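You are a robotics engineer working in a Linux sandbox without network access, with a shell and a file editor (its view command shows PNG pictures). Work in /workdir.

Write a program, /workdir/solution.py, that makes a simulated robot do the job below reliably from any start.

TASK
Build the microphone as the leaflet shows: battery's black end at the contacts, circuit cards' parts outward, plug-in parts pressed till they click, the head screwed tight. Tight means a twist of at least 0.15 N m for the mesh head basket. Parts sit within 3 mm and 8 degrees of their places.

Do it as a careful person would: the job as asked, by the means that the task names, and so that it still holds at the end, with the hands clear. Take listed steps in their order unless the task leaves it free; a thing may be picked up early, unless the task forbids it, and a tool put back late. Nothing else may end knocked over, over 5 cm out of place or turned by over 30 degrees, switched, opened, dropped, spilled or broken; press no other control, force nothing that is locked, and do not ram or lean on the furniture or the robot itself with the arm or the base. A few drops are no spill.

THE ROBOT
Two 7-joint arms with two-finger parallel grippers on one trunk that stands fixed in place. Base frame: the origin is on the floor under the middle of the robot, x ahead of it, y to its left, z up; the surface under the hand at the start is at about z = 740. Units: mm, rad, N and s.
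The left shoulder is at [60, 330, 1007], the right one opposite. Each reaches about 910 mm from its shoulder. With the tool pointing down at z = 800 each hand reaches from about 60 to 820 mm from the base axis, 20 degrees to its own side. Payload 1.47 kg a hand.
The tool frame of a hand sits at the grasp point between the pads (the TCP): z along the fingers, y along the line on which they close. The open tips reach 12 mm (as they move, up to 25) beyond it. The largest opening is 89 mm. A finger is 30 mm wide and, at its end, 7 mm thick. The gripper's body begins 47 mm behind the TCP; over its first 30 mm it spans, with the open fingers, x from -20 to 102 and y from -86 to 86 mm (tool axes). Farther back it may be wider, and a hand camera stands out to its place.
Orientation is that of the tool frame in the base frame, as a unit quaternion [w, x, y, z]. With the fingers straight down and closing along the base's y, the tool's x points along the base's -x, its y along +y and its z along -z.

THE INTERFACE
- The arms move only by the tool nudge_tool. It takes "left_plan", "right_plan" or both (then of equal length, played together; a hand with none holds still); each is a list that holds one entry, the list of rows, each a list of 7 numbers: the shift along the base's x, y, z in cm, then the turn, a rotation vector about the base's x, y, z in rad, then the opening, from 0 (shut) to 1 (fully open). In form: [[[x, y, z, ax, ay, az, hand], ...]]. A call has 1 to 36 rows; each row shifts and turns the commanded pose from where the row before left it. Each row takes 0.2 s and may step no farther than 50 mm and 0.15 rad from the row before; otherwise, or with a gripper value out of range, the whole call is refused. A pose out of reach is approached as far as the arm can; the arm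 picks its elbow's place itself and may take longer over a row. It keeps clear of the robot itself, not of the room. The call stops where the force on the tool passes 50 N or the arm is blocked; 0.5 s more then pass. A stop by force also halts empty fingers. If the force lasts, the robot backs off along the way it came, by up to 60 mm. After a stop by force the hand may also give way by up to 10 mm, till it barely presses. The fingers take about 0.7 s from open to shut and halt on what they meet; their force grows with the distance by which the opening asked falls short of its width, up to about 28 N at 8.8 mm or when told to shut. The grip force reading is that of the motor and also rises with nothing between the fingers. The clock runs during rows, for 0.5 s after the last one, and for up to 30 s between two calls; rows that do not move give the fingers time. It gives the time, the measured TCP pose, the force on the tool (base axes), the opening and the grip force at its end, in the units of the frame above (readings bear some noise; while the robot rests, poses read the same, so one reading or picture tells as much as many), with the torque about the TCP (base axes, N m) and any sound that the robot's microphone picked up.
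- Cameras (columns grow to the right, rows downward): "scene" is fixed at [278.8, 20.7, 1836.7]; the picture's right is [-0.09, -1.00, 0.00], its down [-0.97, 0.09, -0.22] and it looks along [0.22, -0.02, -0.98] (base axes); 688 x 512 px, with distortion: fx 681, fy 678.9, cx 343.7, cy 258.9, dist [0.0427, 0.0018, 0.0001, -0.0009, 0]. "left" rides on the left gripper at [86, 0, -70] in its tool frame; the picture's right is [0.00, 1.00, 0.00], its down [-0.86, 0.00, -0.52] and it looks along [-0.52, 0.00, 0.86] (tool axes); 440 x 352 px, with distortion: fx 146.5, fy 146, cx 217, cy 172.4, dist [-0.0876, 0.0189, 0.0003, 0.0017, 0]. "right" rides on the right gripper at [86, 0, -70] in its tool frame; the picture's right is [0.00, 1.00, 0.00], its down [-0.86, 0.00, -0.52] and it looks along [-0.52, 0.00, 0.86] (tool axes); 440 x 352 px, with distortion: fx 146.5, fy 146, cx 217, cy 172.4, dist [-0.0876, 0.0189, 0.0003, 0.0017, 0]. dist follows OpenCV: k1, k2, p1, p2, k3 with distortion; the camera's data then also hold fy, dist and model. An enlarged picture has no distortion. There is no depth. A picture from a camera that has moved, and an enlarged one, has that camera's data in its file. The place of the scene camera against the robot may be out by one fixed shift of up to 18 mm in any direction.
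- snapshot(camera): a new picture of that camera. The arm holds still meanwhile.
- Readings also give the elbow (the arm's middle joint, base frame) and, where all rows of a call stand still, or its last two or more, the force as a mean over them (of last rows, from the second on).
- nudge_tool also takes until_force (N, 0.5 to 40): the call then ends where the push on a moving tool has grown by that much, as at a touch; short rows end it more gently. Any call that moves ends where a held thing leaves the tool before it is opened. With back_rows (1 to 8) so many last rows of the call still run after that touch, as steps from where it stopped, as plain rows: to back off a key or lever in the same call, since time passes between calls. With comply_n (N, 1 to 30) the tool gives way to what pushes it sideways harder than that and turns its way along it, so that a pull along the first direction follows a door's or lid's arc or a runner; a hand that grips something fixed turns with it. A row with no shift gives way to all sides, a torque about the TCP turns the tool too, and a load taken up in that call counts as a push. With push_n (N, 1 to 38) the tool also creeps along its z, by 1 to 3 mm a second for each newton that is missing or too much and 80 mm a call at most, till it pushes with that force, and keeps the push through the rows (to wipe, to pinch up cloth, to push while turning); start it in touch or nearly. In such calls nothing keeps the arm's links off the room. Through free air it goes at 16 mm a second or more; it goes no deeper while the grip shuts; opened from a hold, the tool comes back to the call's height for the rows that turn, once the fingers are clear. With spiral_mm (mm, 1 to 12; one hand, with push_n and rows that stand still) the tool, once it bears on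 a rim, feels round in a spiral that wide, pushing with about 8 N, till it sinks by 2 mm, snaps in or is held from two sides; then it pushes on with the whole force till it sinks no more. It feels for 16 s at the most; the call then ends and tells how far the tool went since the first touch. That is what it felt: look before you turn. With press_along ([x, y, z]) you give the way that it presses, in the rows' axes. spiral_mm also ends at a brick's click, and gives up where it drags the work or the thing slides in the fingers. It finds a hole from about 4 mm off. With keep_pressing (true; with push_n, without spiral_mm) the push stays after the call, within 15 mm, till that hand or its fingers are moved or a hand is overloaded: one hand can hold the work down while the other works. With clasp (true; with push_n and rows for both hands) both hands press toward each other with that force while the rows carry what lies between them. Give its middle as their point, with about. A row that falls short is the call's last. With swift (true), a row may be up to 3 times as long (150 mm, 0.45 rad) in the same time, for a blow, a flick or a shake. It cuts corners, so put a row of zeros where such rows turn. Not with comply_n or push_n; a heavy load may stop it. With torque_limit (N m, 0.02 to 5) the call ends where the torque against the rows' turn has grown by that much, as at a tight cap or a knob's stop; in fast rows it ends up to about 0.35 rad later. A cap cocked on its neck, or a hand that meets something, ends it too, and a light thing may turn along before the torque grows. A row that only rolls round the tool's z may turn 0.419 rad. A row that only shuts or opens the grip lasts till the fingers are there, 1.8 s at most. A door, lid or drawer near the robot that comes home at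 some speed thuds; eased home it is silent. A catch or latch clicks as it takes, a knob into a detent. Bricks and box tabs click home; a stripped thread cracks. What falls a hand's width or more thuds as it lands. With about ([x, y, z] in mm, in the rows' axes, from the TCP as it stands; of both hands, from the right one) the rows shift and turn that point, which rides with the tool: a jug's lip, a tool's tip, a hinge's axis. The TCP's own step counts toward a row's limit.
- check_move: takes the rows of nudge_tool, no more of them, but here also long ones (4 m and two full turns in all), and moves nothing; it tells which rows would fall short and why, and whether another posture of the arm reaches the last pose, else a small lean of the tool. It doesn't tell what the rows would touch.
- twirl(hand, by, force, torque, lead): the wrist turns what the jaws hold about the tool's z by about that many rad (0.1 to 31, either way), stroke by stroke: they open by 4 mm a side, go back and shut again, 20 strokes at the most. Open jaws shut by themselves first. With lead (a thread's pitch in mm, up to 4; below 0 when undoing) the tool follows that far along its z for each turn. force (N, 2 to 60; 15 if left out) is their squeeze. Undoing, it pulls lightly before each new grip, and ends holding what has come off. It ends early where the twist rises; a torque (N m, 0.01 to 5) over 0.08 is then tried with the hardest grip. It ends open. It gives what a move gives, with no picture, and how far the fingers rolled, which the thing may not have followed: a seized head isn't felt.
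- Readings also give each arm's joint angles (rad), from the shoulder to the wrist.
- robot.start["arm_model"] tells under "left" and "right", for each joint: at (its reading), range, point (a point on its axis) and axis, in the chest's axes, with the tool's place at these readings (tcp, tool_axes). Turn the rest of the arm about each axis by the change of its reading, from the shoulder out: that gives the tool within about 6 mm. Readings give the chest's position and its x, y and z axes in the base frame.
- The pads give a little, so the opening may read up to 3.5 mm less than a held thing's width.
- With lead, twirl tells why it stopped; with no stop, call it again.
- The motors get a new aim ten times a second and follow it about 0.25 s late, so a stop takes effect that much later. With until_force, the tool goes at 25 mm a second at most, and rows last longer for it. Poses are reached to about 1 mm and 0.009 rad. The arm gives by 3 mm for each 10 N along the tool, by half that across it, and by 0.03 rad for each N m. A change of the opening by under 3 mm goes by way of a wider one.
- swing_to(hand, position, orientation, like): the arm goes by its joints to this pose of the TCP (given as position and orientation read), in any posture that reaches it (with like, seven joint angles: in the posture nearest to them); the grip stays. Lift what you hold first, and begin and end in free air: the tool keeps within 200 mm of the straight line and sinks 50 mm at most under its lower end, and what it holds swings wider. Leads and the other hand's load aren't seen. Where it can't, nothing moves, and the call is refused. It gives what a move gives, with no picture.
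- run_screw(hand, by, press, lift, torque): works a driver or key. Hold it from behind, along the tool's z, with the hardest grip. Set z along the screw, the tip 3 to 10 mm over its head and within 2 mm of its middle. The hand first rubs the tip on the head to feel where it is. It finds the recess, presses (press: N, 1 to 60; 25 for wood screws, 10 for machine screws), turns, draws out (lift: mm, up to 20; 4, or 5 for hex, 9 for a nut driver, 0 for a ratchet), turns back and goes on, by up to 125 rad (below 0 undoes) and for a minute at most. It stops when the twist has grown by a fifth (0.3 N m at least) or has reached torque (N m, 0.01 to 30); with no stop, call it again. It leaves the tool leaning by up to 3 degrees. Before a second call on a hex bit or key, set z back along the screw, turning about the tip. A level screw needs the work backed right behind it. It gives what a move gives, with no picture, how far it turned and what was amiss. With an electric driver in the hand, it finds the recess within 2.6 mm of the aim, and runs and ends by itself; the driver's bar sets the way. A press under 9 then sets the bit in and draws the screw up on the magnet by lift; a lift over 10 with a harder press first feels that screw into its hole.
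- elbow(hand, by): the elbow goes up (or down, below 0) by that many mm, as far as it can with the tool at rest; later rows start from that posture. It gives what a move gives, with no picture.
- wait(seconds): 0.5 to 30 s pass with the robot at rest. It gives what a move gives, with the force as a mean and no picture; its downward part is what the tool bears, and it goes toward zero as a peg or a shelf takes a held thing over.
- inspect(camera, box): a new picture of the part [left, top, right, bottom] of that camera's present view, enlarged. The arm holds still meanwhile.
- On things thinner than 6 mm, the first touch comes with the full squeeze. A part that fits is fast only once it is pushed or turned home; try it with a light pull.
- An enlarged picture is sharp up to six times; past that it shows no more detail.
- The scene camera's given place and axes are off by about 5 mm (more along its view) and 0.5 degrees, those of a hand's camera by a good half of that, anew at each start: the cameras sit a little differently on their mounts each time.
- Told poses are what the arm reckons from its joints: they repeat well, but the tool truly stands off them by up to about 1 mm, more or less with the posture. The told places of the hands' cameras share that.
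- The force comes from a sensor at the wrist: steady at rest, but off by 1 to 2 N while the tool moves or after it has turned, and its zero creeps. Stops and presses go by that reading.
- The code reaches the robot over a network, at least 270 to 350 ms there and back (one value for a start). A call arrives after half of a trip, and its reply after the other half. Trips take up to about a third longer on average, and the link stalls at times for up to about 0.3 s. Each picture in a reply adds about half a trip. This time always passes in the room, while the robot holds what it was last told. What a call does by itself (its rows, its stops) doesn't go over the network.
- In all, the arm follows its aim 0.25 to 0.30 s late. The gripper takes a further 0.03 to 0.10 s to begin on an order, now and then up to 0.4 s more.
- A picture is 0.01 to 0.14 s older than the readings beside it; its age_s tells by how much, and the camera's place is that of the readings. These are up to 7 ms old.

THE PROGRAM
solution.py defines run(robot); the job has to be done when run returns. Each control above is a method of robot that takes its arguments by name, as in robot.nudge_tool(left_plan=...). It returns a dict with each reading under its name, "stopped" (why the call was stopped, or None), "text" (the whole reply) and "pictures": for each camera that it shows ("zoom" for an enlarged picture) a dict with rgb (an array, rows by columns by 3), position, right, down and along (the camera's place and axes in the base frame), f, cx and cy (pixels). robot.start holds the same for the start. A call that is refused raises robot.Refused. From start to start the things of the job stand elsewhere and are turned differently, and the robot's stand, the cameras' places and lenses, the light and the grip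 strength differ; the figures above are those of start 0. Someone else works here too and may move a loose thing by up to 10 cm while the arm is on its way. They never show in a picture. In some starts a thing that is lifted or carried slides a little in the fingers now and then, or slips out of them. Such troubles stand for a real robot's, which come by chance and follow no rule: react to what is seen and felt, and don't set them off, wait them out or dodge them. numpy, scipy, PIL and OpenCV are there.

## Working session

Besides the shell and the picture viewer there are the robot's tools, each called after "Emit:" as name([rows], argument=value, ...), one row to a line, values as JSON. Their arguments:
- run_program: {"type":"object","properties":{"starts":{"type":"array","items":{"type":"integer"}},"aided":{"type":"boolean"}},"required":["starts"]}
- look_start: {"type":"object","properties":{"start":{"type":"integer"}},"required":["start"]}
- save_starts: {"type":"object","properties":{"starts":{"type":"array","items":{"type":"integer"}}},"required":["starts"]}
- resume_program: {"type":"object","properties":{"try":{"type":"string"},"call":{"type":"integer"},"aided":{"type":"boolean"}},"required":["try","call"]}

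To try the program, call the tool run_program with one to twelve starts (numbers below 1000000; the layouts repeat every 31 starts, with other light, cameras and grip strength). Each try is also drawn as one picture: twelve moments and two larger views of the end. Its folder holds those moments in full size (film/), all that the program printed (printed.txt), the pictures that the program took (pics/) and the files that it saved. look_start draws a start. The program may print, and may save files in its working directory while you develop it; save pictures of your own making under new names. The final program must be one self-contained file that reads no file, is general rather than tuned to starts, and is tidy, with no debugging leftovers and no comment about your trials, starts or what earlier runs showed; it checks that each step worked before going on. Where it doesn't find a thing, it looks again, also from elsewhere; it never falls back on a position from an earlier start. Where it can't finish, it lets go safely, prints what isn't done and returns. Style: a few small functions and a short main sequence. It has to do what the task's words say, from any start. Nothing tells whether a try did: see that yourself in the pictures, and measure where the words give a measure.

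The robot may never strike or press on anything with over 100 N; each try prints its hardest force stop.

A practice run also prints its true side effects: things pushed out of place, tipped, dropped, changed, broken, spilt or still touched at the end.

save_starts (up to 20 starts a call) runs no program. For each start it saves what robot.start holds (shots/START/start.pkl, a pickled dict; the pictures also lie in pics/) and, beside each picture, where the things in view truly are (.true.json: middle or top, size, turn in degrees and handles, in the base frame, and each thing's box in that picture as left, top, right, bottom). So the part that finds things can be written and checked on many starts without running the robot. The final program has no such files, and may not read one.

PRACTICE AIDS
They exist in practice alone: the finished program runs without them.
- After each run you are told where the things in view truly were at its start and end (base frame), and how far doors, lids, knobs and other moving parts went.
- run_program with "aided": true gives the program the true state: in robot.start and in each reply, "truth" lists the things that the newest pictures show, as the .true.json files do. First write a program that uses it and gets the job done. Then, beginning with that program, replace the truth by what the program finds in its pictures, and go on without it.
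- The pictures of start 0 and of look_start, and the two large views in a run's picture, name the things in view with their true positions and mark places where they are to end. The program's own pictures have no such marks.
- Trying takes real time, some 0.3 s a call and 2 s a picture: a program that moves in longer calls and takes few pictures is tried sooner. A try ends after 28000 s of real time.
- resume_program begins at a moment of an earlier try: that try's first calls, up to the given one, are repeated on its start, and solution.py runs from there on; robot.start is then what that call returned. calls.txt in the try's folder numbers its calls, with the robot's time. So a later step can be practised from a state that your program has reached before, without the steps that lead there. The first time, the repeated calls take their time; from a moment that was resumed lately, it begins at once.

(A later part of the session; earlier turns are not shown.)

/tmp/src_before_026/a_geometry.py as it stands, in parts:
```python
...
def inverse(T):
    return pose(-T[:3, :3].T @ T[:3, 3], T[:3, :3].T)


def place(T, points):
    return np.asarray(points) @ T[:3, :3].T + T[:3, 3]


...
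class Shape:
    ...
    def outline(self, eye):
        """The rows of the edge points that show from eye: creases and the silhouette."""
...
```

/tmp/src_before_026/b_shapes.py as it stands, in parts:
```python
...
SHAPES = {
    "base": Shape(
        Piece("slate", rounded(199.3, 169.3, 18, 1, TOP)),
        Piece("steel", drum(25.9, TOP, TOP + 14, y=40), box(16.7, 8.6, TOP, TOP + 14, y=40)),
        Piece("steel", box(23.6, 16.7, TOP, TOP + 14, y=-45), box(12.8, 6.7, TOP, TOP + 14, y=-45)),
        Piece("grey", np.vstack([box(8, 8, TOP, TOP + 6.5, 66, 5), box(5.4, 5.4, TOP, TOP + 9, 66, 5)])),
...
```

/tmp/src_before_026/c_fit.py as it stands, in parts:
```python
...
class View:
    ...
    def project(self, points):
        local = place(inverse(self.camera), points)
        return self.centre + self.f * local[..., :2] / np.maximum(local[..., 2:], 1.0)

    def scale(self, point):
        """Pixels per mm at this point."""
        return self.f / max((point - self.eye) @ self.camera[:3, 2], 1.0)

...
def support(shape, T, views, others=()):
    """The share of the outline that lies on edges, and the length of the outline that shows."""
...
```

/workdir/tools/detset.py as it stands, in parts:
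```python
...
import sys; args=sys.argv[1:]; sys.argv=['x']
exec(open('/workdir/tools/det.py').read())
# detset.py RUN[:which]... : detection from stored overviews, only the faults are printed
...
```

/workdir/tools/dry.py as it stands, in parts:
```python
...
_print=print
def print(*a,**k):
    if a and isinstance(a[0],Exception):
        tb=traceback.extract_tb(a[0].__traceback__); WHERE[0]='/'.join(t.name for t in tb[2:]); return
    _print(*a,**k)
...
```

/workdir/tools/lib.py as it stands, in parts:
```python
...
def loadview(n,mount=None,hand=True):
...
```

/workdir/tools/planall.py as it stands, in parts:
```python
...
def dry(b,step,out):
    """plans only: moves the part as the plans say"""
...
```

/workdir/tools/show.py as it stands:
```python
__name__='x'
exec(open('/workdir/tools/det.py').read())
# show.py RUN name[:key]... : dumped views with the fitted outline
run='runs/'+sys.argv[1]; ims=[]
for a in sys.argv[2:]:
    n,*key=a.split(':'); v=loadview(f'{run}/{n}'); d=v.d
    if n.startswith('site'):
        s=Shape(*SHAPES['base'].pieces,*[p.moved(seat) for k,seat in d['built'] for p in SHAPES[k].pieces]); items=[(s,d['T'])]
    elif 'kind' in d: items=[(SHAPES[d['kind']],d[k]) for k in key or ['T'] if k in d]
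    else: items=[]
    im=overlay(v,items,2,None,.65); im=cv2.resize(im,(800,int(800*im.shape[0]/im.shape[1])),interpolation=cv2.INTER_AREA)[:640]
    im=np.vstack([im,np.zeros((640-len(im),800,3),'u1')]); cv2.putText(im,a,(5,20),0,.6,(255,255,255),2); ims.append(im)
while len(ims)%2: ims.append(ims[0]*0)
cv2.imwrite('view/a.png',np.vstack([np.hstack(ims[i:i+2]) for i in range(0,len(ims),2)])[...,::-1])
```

```bash
cd /workdir && export OMP_NUM_THREADS=1 OPENBLAS_NUM_THREADS=1; cat > /tmp/t2.py <<'E'
__name__='x'
import sys; sys.argv=['x']
exec(open('/workdir/tools/dry.py').read())
R={}
for f in sorted(glob.glob('runs/02[345]_*/hold_*.pkl')):
    v=loadview(f[:-4]); d=v.d; sh=SHAPES[d['kind']]
    s,l=support(sh,d['T'],[v]); s1,l1=support(sh,d['T1'],[v]); full=sh.outline(place(inverse(d['T']),v.eye))[:,12].sum()
    R.setdefault(d['kind'],[]).append(f'{s:.2f}/{l:.0f}'+(f'({s1:.2f}/{l1:.0f} {f[5:-4]})' if s1>s+.08 else ''))
for k,l in R.items(): _print(k,*l)
E
python3 /tmp/t2.py; tail -5 /tmp/a.txt
```

```text
012_start69 leaflet [ 40. 223.] minq 0.44 55s
012_start71 leaflet [  2. 249.] minq 0.31 58s
012_start73 leaflet [-75. 245.] minq 0.38 58s
012_start74 leaflet [-61. 261.] minq 0.31 53s
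012_start75 leaflet [-21. 261.] minq 0.37 56sTraceback (most recent call last):
  File "/tmp/t2.py", line 7, in <module>
    s,l=support(sh,d['T'],[v]); s1,l1=support(sh,d['T1'],[v]); full=sh.outline(place(inverse(d['T']),v.eye))[:,12].sum()
    ^^^
TypeError: cannot unpack non-iterable int object
```

```bash
cd /workdir && export OMP_NUM_THREADS=1 OPENBLAS_NUM_THREADS=1; sed -i 's#tools/dry.py#tools/det.py#; s/_print/print/g' /tmp/t2.py; python3 /tmp/t2.py; tail -5 /tmp/a.txt; ps aux | grep python | head -5
```

```text
battery 0.65/245 0.68/243 0.72/138(0.85/133 024_start2/hold_137) 0.86/133 0.71/245 0.69/245 0.70/229(0.82/230 025_start13/hold_144) 0.81/230 0.78/226 0.68/227(0.78/229 025_start13/hold_169) 0.76/243 0.75/243 0.57/182(0.80/185 025_start3/hold_101) 0.76/184 0.69/212 0.75/211 0.81/227 0.82/227 0.87/150 0.88/150
rubber ring 0.75/375 0.70/375 0.64/367 0.73/365 0.59/408(0.72/406 025_start12/hold_136) 0.82/406 0.77/365 0.79/366 0.79/356 0.82/356 0.71/314 0.75/316 0.79/316 0.81/360 0.81/360 0.77/368 0.86/350
mute cap 0.93/54 0.87/54 0.90/54 0.90/54 0.87/54 0.94/54 0.90/54 0.89/54 0.93/54 0.87/54 0.90/54 0.86/54 0.82/54 0.90/54 0.92/54 0.85/54 0.78/54(0.86/54 025_start9/hold_183) 0.93/54
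gain knob 0.72/100 0.79/100 0.79/124 0.83/124 0.78/101 0.84/103 0.87/102 0.88/101 0.85/131 0.73/129 0.75/111 0.79/110 0.72/101 0.78/103
battery cover 0.85/198 0.80/198 0.77/188 0.74/187 0.58/191(0.74/188 024_start2/hold_312) 0.77/188 0.56/200(0.83/202 025_start12/hold_228) 0.93/202 0.84/243 0.84/243 0.83/175 0.75/179 0.76/218 0.75/218 0.84/200 0.89/200 0.93/180 0.89/180
frame 0.62/525 0.62/529 0.69/751 0.63/753 0.65/467 0.43/474(0.62/469 024_start2/hold_424) 0.73/663 0.67/404 0.67/405 0.67/776 0.68/778 0.79/515 0.78/515 0.77/499 0.76/499
card 0.89/40 0.83/42 0.79/44 0.82/44 0.44/44(0.86/27 024_start1/hold_335) 0.76/167 0.83/167 0.92/37 0.87/37 0.00/0(0.16/12 025_start13/hold_376) 0.85/181 0.93/180 0.00/0(0.67/53 025_start13/hold_459) 0.84/129 0.90/128 0.92/129 0.92/127 0.94/128 0.91/128 0.83/129 0.86/129 0.93/127 0.94/127 0.94/127 0.93/127 0.91/127 0.92/129 0.86/128 0.89/128 0.89/45 0.86/45 0.70/188 0.82/190 0.88/47 0.84/45 0.87/47 0.81/50 0.79/176 0.79/177 0.85/1(0.94/1 025_start9/hold_362) 0.91/1 0.95/1
tube 0.60/490 0.62/492 0.64/456 0.65/453 0.69/642 0.70/643 0.67/637 0.69/640
deck 0.54/535(0.73/517 024_start1/hold_391) 0.72/515 0.68/459 0.72/457 0.77/573 0.82/572 0.82/577 0.83/575
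saddle 0.60/84 0.60/82 0.58/66 0.75/67 0.69/65 0.67/66 0.75/85 0.79/85 0.85/109 0.80/109
capsule 0.75/33 0.80/34 0.84/256 0.82/256 0.73/271 0.80/271 0.67/217 0.70/214
brass ring 0.76/519 0.81/512 0.72/513(0.85/513 024_start2/hold_618) 0.87/507 0.54/555(0.85/555 025_start3/hold_572) 0.89/555 0.79/554 0.91/554
basket 0.67/231 0.65/236 0.52/390(0.67/396 024_start2/hold_650) 0.70/375 0.50/363 0.51/333 0.56/330 0.59/329 0.55/329 0.51/327 0.57/328 0.65/379 0.62/363 0.53/297(0.61/347 025_start9/hold_618)
pop filter 0.82/216 0.71/233 0.74/157 0.70/157 0.72/158 0.74/162 0.60/1017 0.56/1013
012_start69 leaflet [ 40. 223.] minq 0.44 55s
012_start71 leaflet [  2. 249.] minq 0.31 58s
012_start73 leaflet [-75. 245.] minq 0.38 58s
012_start74 leaflet [-61. 261.] minq 0.31 53s
012_start75 leaflet [-21. 261.] minq 0.37 56s
agent     7538  0.0  0.0   4320  2612 ?        S    06:37   0:00 grep python
```

```bash
cd /workdir && export OMP_NUM_THREADS=1 OPENBLAS_NUM_THREADS=1; grep -n "hold\|touch\|pushed\|SEAT\|=====\|SETB" runs/024_start1/log.txt | awk -F'[][ ]' '$2>=295 && $2<=352' | cut -c1-200; python3 tools/show.py 024_start1 hold_335:T0 hold_335:T1
```

```text
223:[295 502s 675r] touch: left 43.5 of 44.0 [ 0.   0.2 -0.4]
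224:[297 513s 689r]     nudge_tool {'push_n': 10.0, 'press_along': [0, 0, -1], 'spiral_mm': 3} {'stopped': 'stopped in row 8 (left hand): it sank and bears again, or is held from two sides; the comm',
226:[297 513s 689r] pushed: left -7.3  [ 1.1 -1.   0.2] [ 0.57 -0.27 14.7  -1.11 -1.29 -0.38]
227:[301 516s 694r] SEAT card [0.71 0.65 0.55 0.51 0.48 0.47 0.45 0.43 0.43] [-0.17  0.04  0.45  0.93 -0.36  0.99] TRUE off [-1.02  1.    0.7 ] yaw 1 tilt 0 foot 65
229:[301 516s 695r] ===== card left 0.9 2 [-5.05  0.   54.68] lean 15 slope 15 22
239:[313 538s 714r] hold 0.79 0.81 1.9 [ 0.09 -0.01  0.12 -0.02 -0.03  0.12] [-0.12 -0.    0.56 -0.02 -0.18  0.12]
244:[320 550s 728r] hold 0.82 0.83 1.9 [ 0.01 -0.1   0.05  0.08 -0.12  0.15] [-0.15 -0.1   0.33  0.07 -0.24  0.15]
249:[323 556s 733r] touch: left 44.2 of 44.0 [-0.3  0.   0.5]
250:[325 575s 762r]     nudge_tool {'push_n': 10.0, 'press_along': [0, 0, -1], 'spiral_mm': 3} {'the left tool went since the first touch': [1.1, 1.0, -1.9]}
252:[325 575s 762r] pushed: left 42.3  [-1.6 -3.9  8.9] [ 1.86  0.34 64.28 -0.79 -0.28 -1.44]
253:[327 578s 767r] SETBACK the card does not go in
258:[335 584s 776r] hold 0.45 0.87 1.9 [ 0.16 -0.1   0.09  0.03  0.05  0.17] [-2.24 -0.04 -1.51 -0.02 -4.86  0.17]
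264:[339 592s 782r] touch: left 42.9 of 44.0 [-0.1  0.1 -0.7]
265:[341 613s 810r]     nudge_tool {'push_n': 10.0, 'press_along': [0, 0, -1], 'spiral_mm': 3} {'the left tool went since the first touch': [1.0, 1.3, -1.6]}
268:[341 613s 810r] pushed: left -8.7  [-1.7 -1.5  7.9] [ 0.47  0.04 13.28 -0.58  0.53  1.33]
270:[345 617s 815r] SEAT card [0.74 0.58 0.5  0.43 0.45 0.44 0.43 0.3  0.28] [ 0.43 -0.08 -0.92 -0.64  0.64  0.56] TRUE off [1.02 1.   0.7 ] yaw 1 tilt 0 foot 65
272:[345 617s 816r] ===== tube right 0.5 48 [ 0.  0. 26.] lean 0 slope 0 68
```

View /workdir/view/a.png

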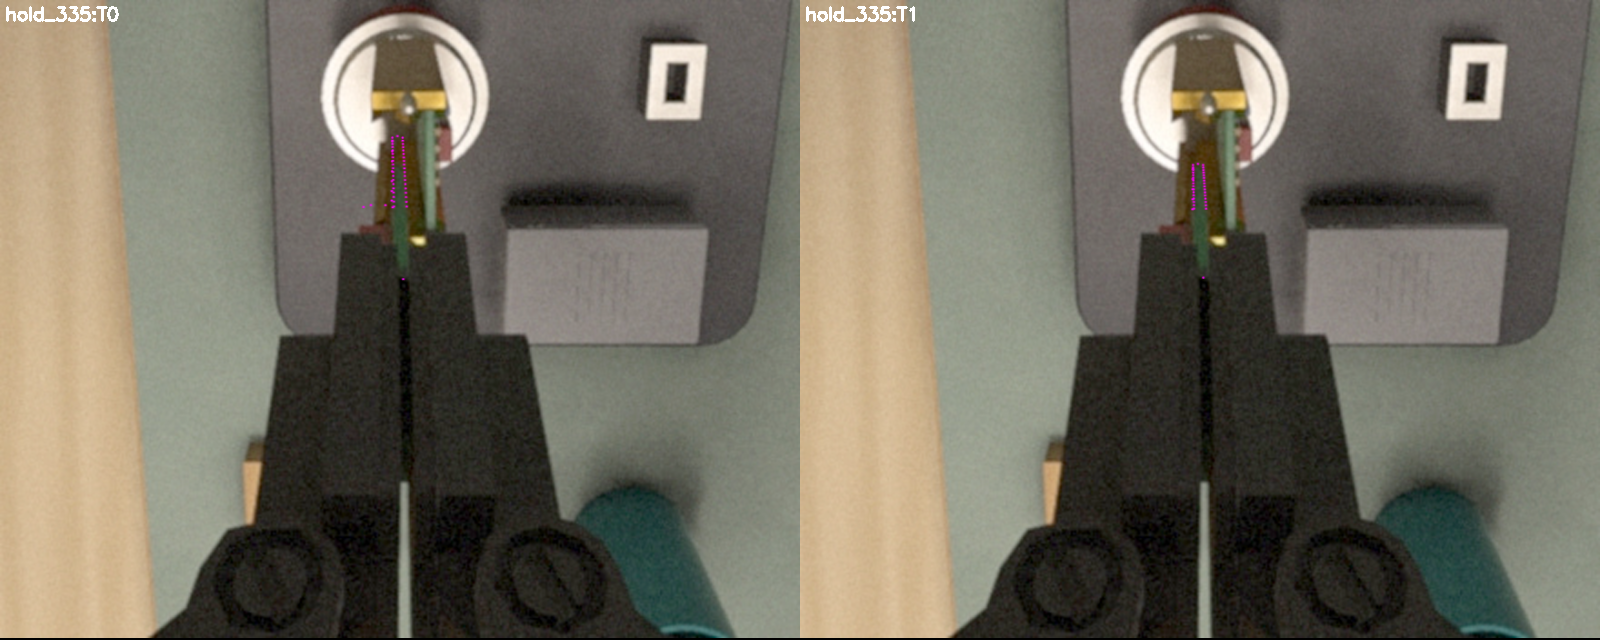

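```bash
cd /workdir && export OMP_NUM_THREADS=1 OPENBLAS_NUM_THREADS=1; cat /tmp/a.txt | tail -5; for r in runs/02[345]_*; do awk -v r=$r '/===== /{c=($5=="card"); if(c) g=$0} c&&/touch:/{t=$0} c&&/pushed/{print r, substr(g,index(g,"card"),70), "|", substr(t,1,45), "|", substr($0,index($0,"pushed"),110)}' $r/log.txt; done | cut -c6-260; cat > /tmp/t2.py <<'E'
__name__='x'
import sys; sys.argv=['x']
exec(open('/workdir/tools/det.py').read())
ims=[]
for f in sorted(glob.glob('runs/02[345]_*/touch_*.pkl')):
    v=loadview(f[:-4]); d=v.d
    if d['kind']!='card': continue
    c=v.project(place(d['T'],[0,0,0])); s=v.scale(d['T'][:3,3])*22
    M=np.array([[200/s,0,200-c[0]*200/s],[0,200/s,200-c[1]*200/s]]); im=cv2.warpAffine(v.rgb,M,(400,400),flags=cv2.INTER_CUBIC); im=(255*(im/255.)**.6).astype('u1')
    cv2.putText(im,f[5:-4],(5,15),0,.45,(255,255,255),1); ims.append(im)
print(len(ims)); ims=ims[:10]
while len(ims)%5: ims.append(ims[0]*0)
cv2.imwrite('view/a.png',np.vstack([np.hstack(ims[i:i+5]) for i in range(0,len(ims),5)])[...,::-1])
E
python3 /tmp/t2.py
```

```text
012_start73 leaflet [-75. 245.] minq 0.38 58s
012_start74 leaflet [-61. 261.] minq 0.31 53s
012_start75 leaflet [-21. 261.] minq 0.37 56s
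012_start76 leaflet [ 18. 243.] minq 0.46 53s
025_start3:2 leaflet [-56. 246.] minq 0.00 battery 0.00 NONE rubber ring 0.42 (BAD e322 t54) gain knob 0.41 (BAD e606 t78) battery cover 0.81 (BAD e51 t0) 58s
024_start1 card left 0.9 2 [ 5.05 -0.   54.68] lean 15 slope 15 22 | [295 502s 675r] touch: left 43.5 of 44.0 [ 0. | pushed: left -7.3  [ 1.1 -1.   0.2] [ 0.57 -0.27 14.7  -1.11 -1.29 -0.38]
024_start1 card left 0.9 2 [-5.05  0.   54.68] lean 15 slope 15 22 | [323 556s 733r] touch: left 44.2 of 44.0 [-0. | pushed: left 42.3  [-1.6 -3.9  8.9] [ 1.86  0.34 64.28 -0.79 -0.28 -1.44]
024_start1 card left 0.9 2 [-5.05  0.   54.68] lean 15 slope 15 22 | [339 592s 782r] touch: left 42.9 of 44.0 [-0. | pushed: left -8.7  [-1.7 -1.5  7.9] [ 0.47  0.04 13.28 -0.58  0.53  1.33]
024_start2 card left 0.8 2 [-5.05  0.   54.68] lean 15 slope 15 22 | [455 728s 913r] touch: left 43.2 of 44.0 [0.1 | pushed: left -6.9  [ 3.5 -1.7 -0.2] [ 1.17 -0.12 15.08 -0.84 -0.76  2.21]
024_start2 card left 0.8 2 [ 5.05 -0.   54.68] lean 15 slope 15 22 | [484 785s 981r] touch: left -1.7 of 44.0 [ 0. | pushed: left -1.7  [ 0.   0.  -0.1] [ 0.71 -0.41 20.31  0.19 -0.29 -0.03]
025_start13 card right 7.0 27.8 [ 0.    8.64 52.97] lean 30 slope 60 47.8 | [437 739s 800r] touch: left 15.2 of 44.0 [-0. | pushed: left -3.5  [-6.4 -2.8  4.1] [ 2.01 -1.46 18.48  0.03  0.23  0.07]
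025_start14 card left 1.0 2 [ 5.05 -0.   54.68] lean 15 slope 15 22 | [326 556s 625r] touch: left -2.3 of 44.0 [0.  | pushed: left -2.3  [0.  0.  0.1] [ 0.25 -1.09 19.71 -0.21 -0.21 -0.  ]
025_start14 card left 1.0 2 [-5.05  0.   54.68] lean 15 slope 15 22 | [365 624s 691r] touch: left -2.0 of 44.0 [-0. | pushed: left -2.0  [-0.3  0.3 -0.1] [ 0.05  0.   20.   -0.07  0.11 -0.21]
025_start3 card left 1.1 2 [ 5.05 -0.   54.68] lean 15 slope 15 22 | [405 719s 852r] touch: left -1.3 of 44.0 [0.1 | pushed: left -1.3  [0.1 0.1 0.2] [ 0.11  0.05 20.65  0.01  0.05  0.03]
025_start3 card left 1.2 2 [-5.05  0.   54.68] lean 15 slope 15 22 | [432 761s 884r] touch: left 46.5 of 44.0 [0.2 | pushed: left -3.9  [0.6 0.4 1.2] [ 1.88 -1.46 18.09 -0.25 -1.93  0.13]
025_start9 card left 2.6 27.8 [ 0.    1.06 53.45] lean 45 slope 47 47.8 | [335 584s 667r] touch: left -1.1 of 44.0 [0.  | pushed: left -1.1  [0.  0.2 0.5] [ 0.1   0.35 20.89  0.17 -0.23 -0.16]
025_start9 card left 1.3 2 [ 5.85 -0.   54.99] lean 30 slope 30 22 | [420 718s 812r] touch: left 42.1 of 44.0 [0.2 | pushed: left -11.7  [ 0.7 -0.2  1.3] [-1.55 -0.23 10.29  0.71  1.05  0.08]
7
```

View /workdir/view/a.png

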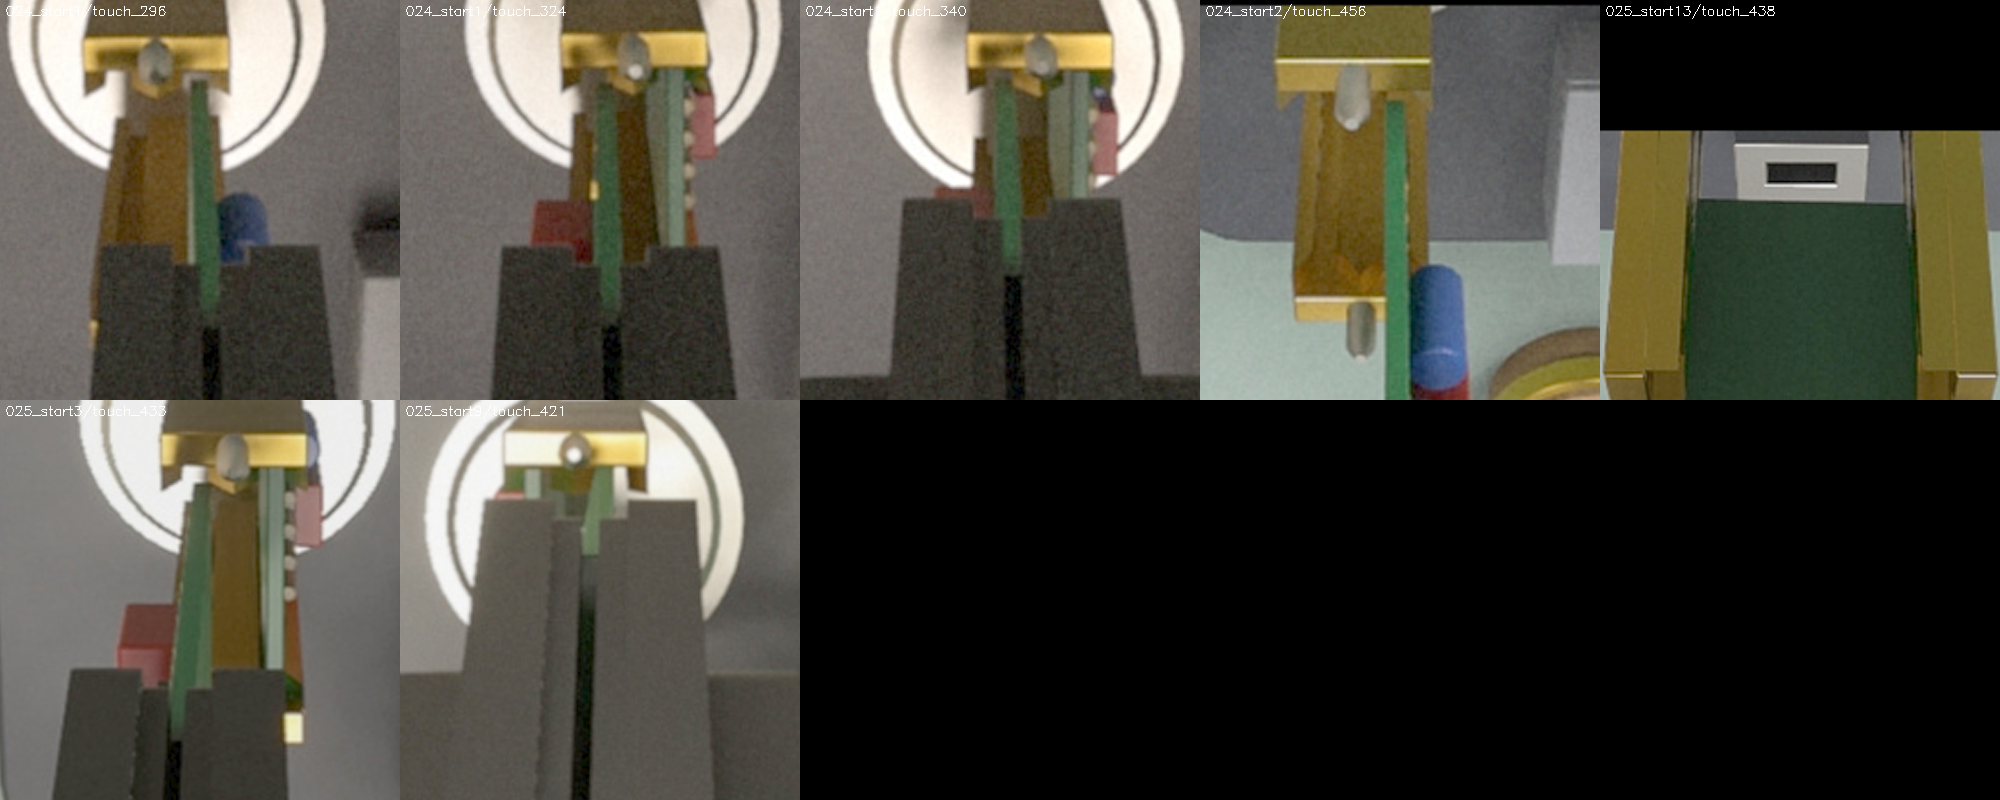

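```bash
cd /workdir; ls; wc -l src/*; cat build.sh; cat dev/exp2.py; cat /tmp/ed.py; cat /tmp/a.txt | tail -20
```

```text
__pycache__
build.sh
dev
log.txt
pics
runs
shots
solution.py
src
start0
tools
view
worlds
   243 src/a_geometry.py
   182 src/b_shapes.py
   187 src/c_fit.py
   297 src/d_find.py
   132 src/e_arm.py
   306 src/f_hand.py
   227 src/g_plan.py
   215 src/h_bench.py
   537 src/i_job.py
  2326 total
#!/bin/bash
# build.sh FILE... : sources, the recorder and the given development files make solution.py; without files, the final program
cd /workdir
if [ $# -gt 0 ]; then cat src/*.py dev/rec.py "$@" > solution.py; else cat src/*.py | grep -v '#DEV' > solution.py; fi
python3 -m py_compile solution.py
def press_test(bench,step):
    seat=bench.base.pose@step.seat; s=SHAPES[step.kind]; top=s.size[2]
    off={'battery':(0,-2),'card':(0,0),'brass ring':(0,-30),'rubber ring':(0,-25),'tube':(0,-28)}[step.kind]
    space=bench.space(); tools=np.array([seat@pose((*off,top+tip(0)+25))@turn(Z,y)@turn(Y,l)@DOWN for y in (90,270,0,180)[2*(step.kind!='battery'):] for l in (0,)])
    opts=[(h,*reach_costs(h,space,tools,10)) for h in bench.hands]
    h,c,j=min(opts,key=lambda o:o[1].min()); k=c.argmin()
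    if not np.isfinite(c[k]): return log('PRESS none')
    bench.use(h); h.travel(space,shifted(tools[k],10*Z),j[k]); h.grip(0); h.heard=''
    h.line(shifted(h.aim,-42*Z),4,until_force=3); z0=h.pose[2,3]; out=[]
    for f in (8,16,25,4): h.push(f); out.append((f,round(h.pose[2,3]-z0,1),h.heard))
    log('PRESS',step.kind,'touch at %.1f'%(z0-tip(0)-seat[2,3]-top),out); h.line(shifted(h.aim,40*Z)); h.view(seat[None,:3,3],50); log('   after',truthrel(step.kind,step.seat))
def run(robot):
    robot=Rec(robot); done=0
    try:
        if RESUME: bench,first=load_state(robot,RESUME)
        else:
            START[0]={k:v for k,v in robot.start.items() if k!='truth'}; bench,first=Bench(robot),0
            persist(bench,prepare)
        for k,step in list(enumerate(STEPS))[first:UPTO]:
            save_state(bench,k); build(bench,step); done=k+1
            if PRESS and step.kind in('battery','card','brass ring') and robot.start['left_position'][0]*10%2<1.5:
                try: press_test(bench,step)
                except Setback as e: log('PRESS failed',e)
        persist(bench,withdraw)
    except Exception as e: log(traceback.format_exc()[-1500:]); print('FAILED',repr(e)[:200])
    print('done',done,'calls',CALLS[0],'sim',SIMT[0],'real',round(time.time()-T0),'cpu',round(time.process_time()),'MB',resource.getrusage(0).ru_maxrss//1000)
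RESUME=None; UPTO=15; PRESS=False
def sub(f,a,b,n=1):
    f='/workdir/src/'+f; s=open(f).read(); assert s.count(a)>=1,(f,a); assert n!=1 or s.count(a)==1,(f,a,s.count(a)); open(f,'w').write(s.replace(a,b))
def between(f,a,b,new):
    f='/workdir/src/'+f; s=open(f).read(); i=s.index(a); j=s.index(b,i) if b else len(s); open(f,'w').write(s[:i]+new+s[j:])
012_start64 leaflet [ -4. 265.] minq 0.41 56s
012_start65 leaflet [-61. 245.] minq 0.43 55s
012_start67 leaflet [-12. 269.] minq 0.39 55s
012_start68 leaflet [ 51. 252.] minq 0.46 56s
012_start69 leaflet [ 40. 223.] minq 0.44 55s
012_start71 leaflet [  2. 249.] minq 0.31 58s
012_start73 leaflet [-75. 245.] minq 0.38 58s
012_start74 leaflet [-61. 261.] minq 0.31 53s
012_start75 leaflet [-21. 261.] minq 0.37 56s
012_start76 leaflet [ 18. 243.] minq 0.46 53s
025_start3:2 leaflet [-56. 246.] minq 0.00 battery 0.00 NONE rubber ring 0.42 (BAD e322 t54) gain knob 0.41 (BAD e606 t78) battery cover 0.81 (BAD e51 t0) 58s
```

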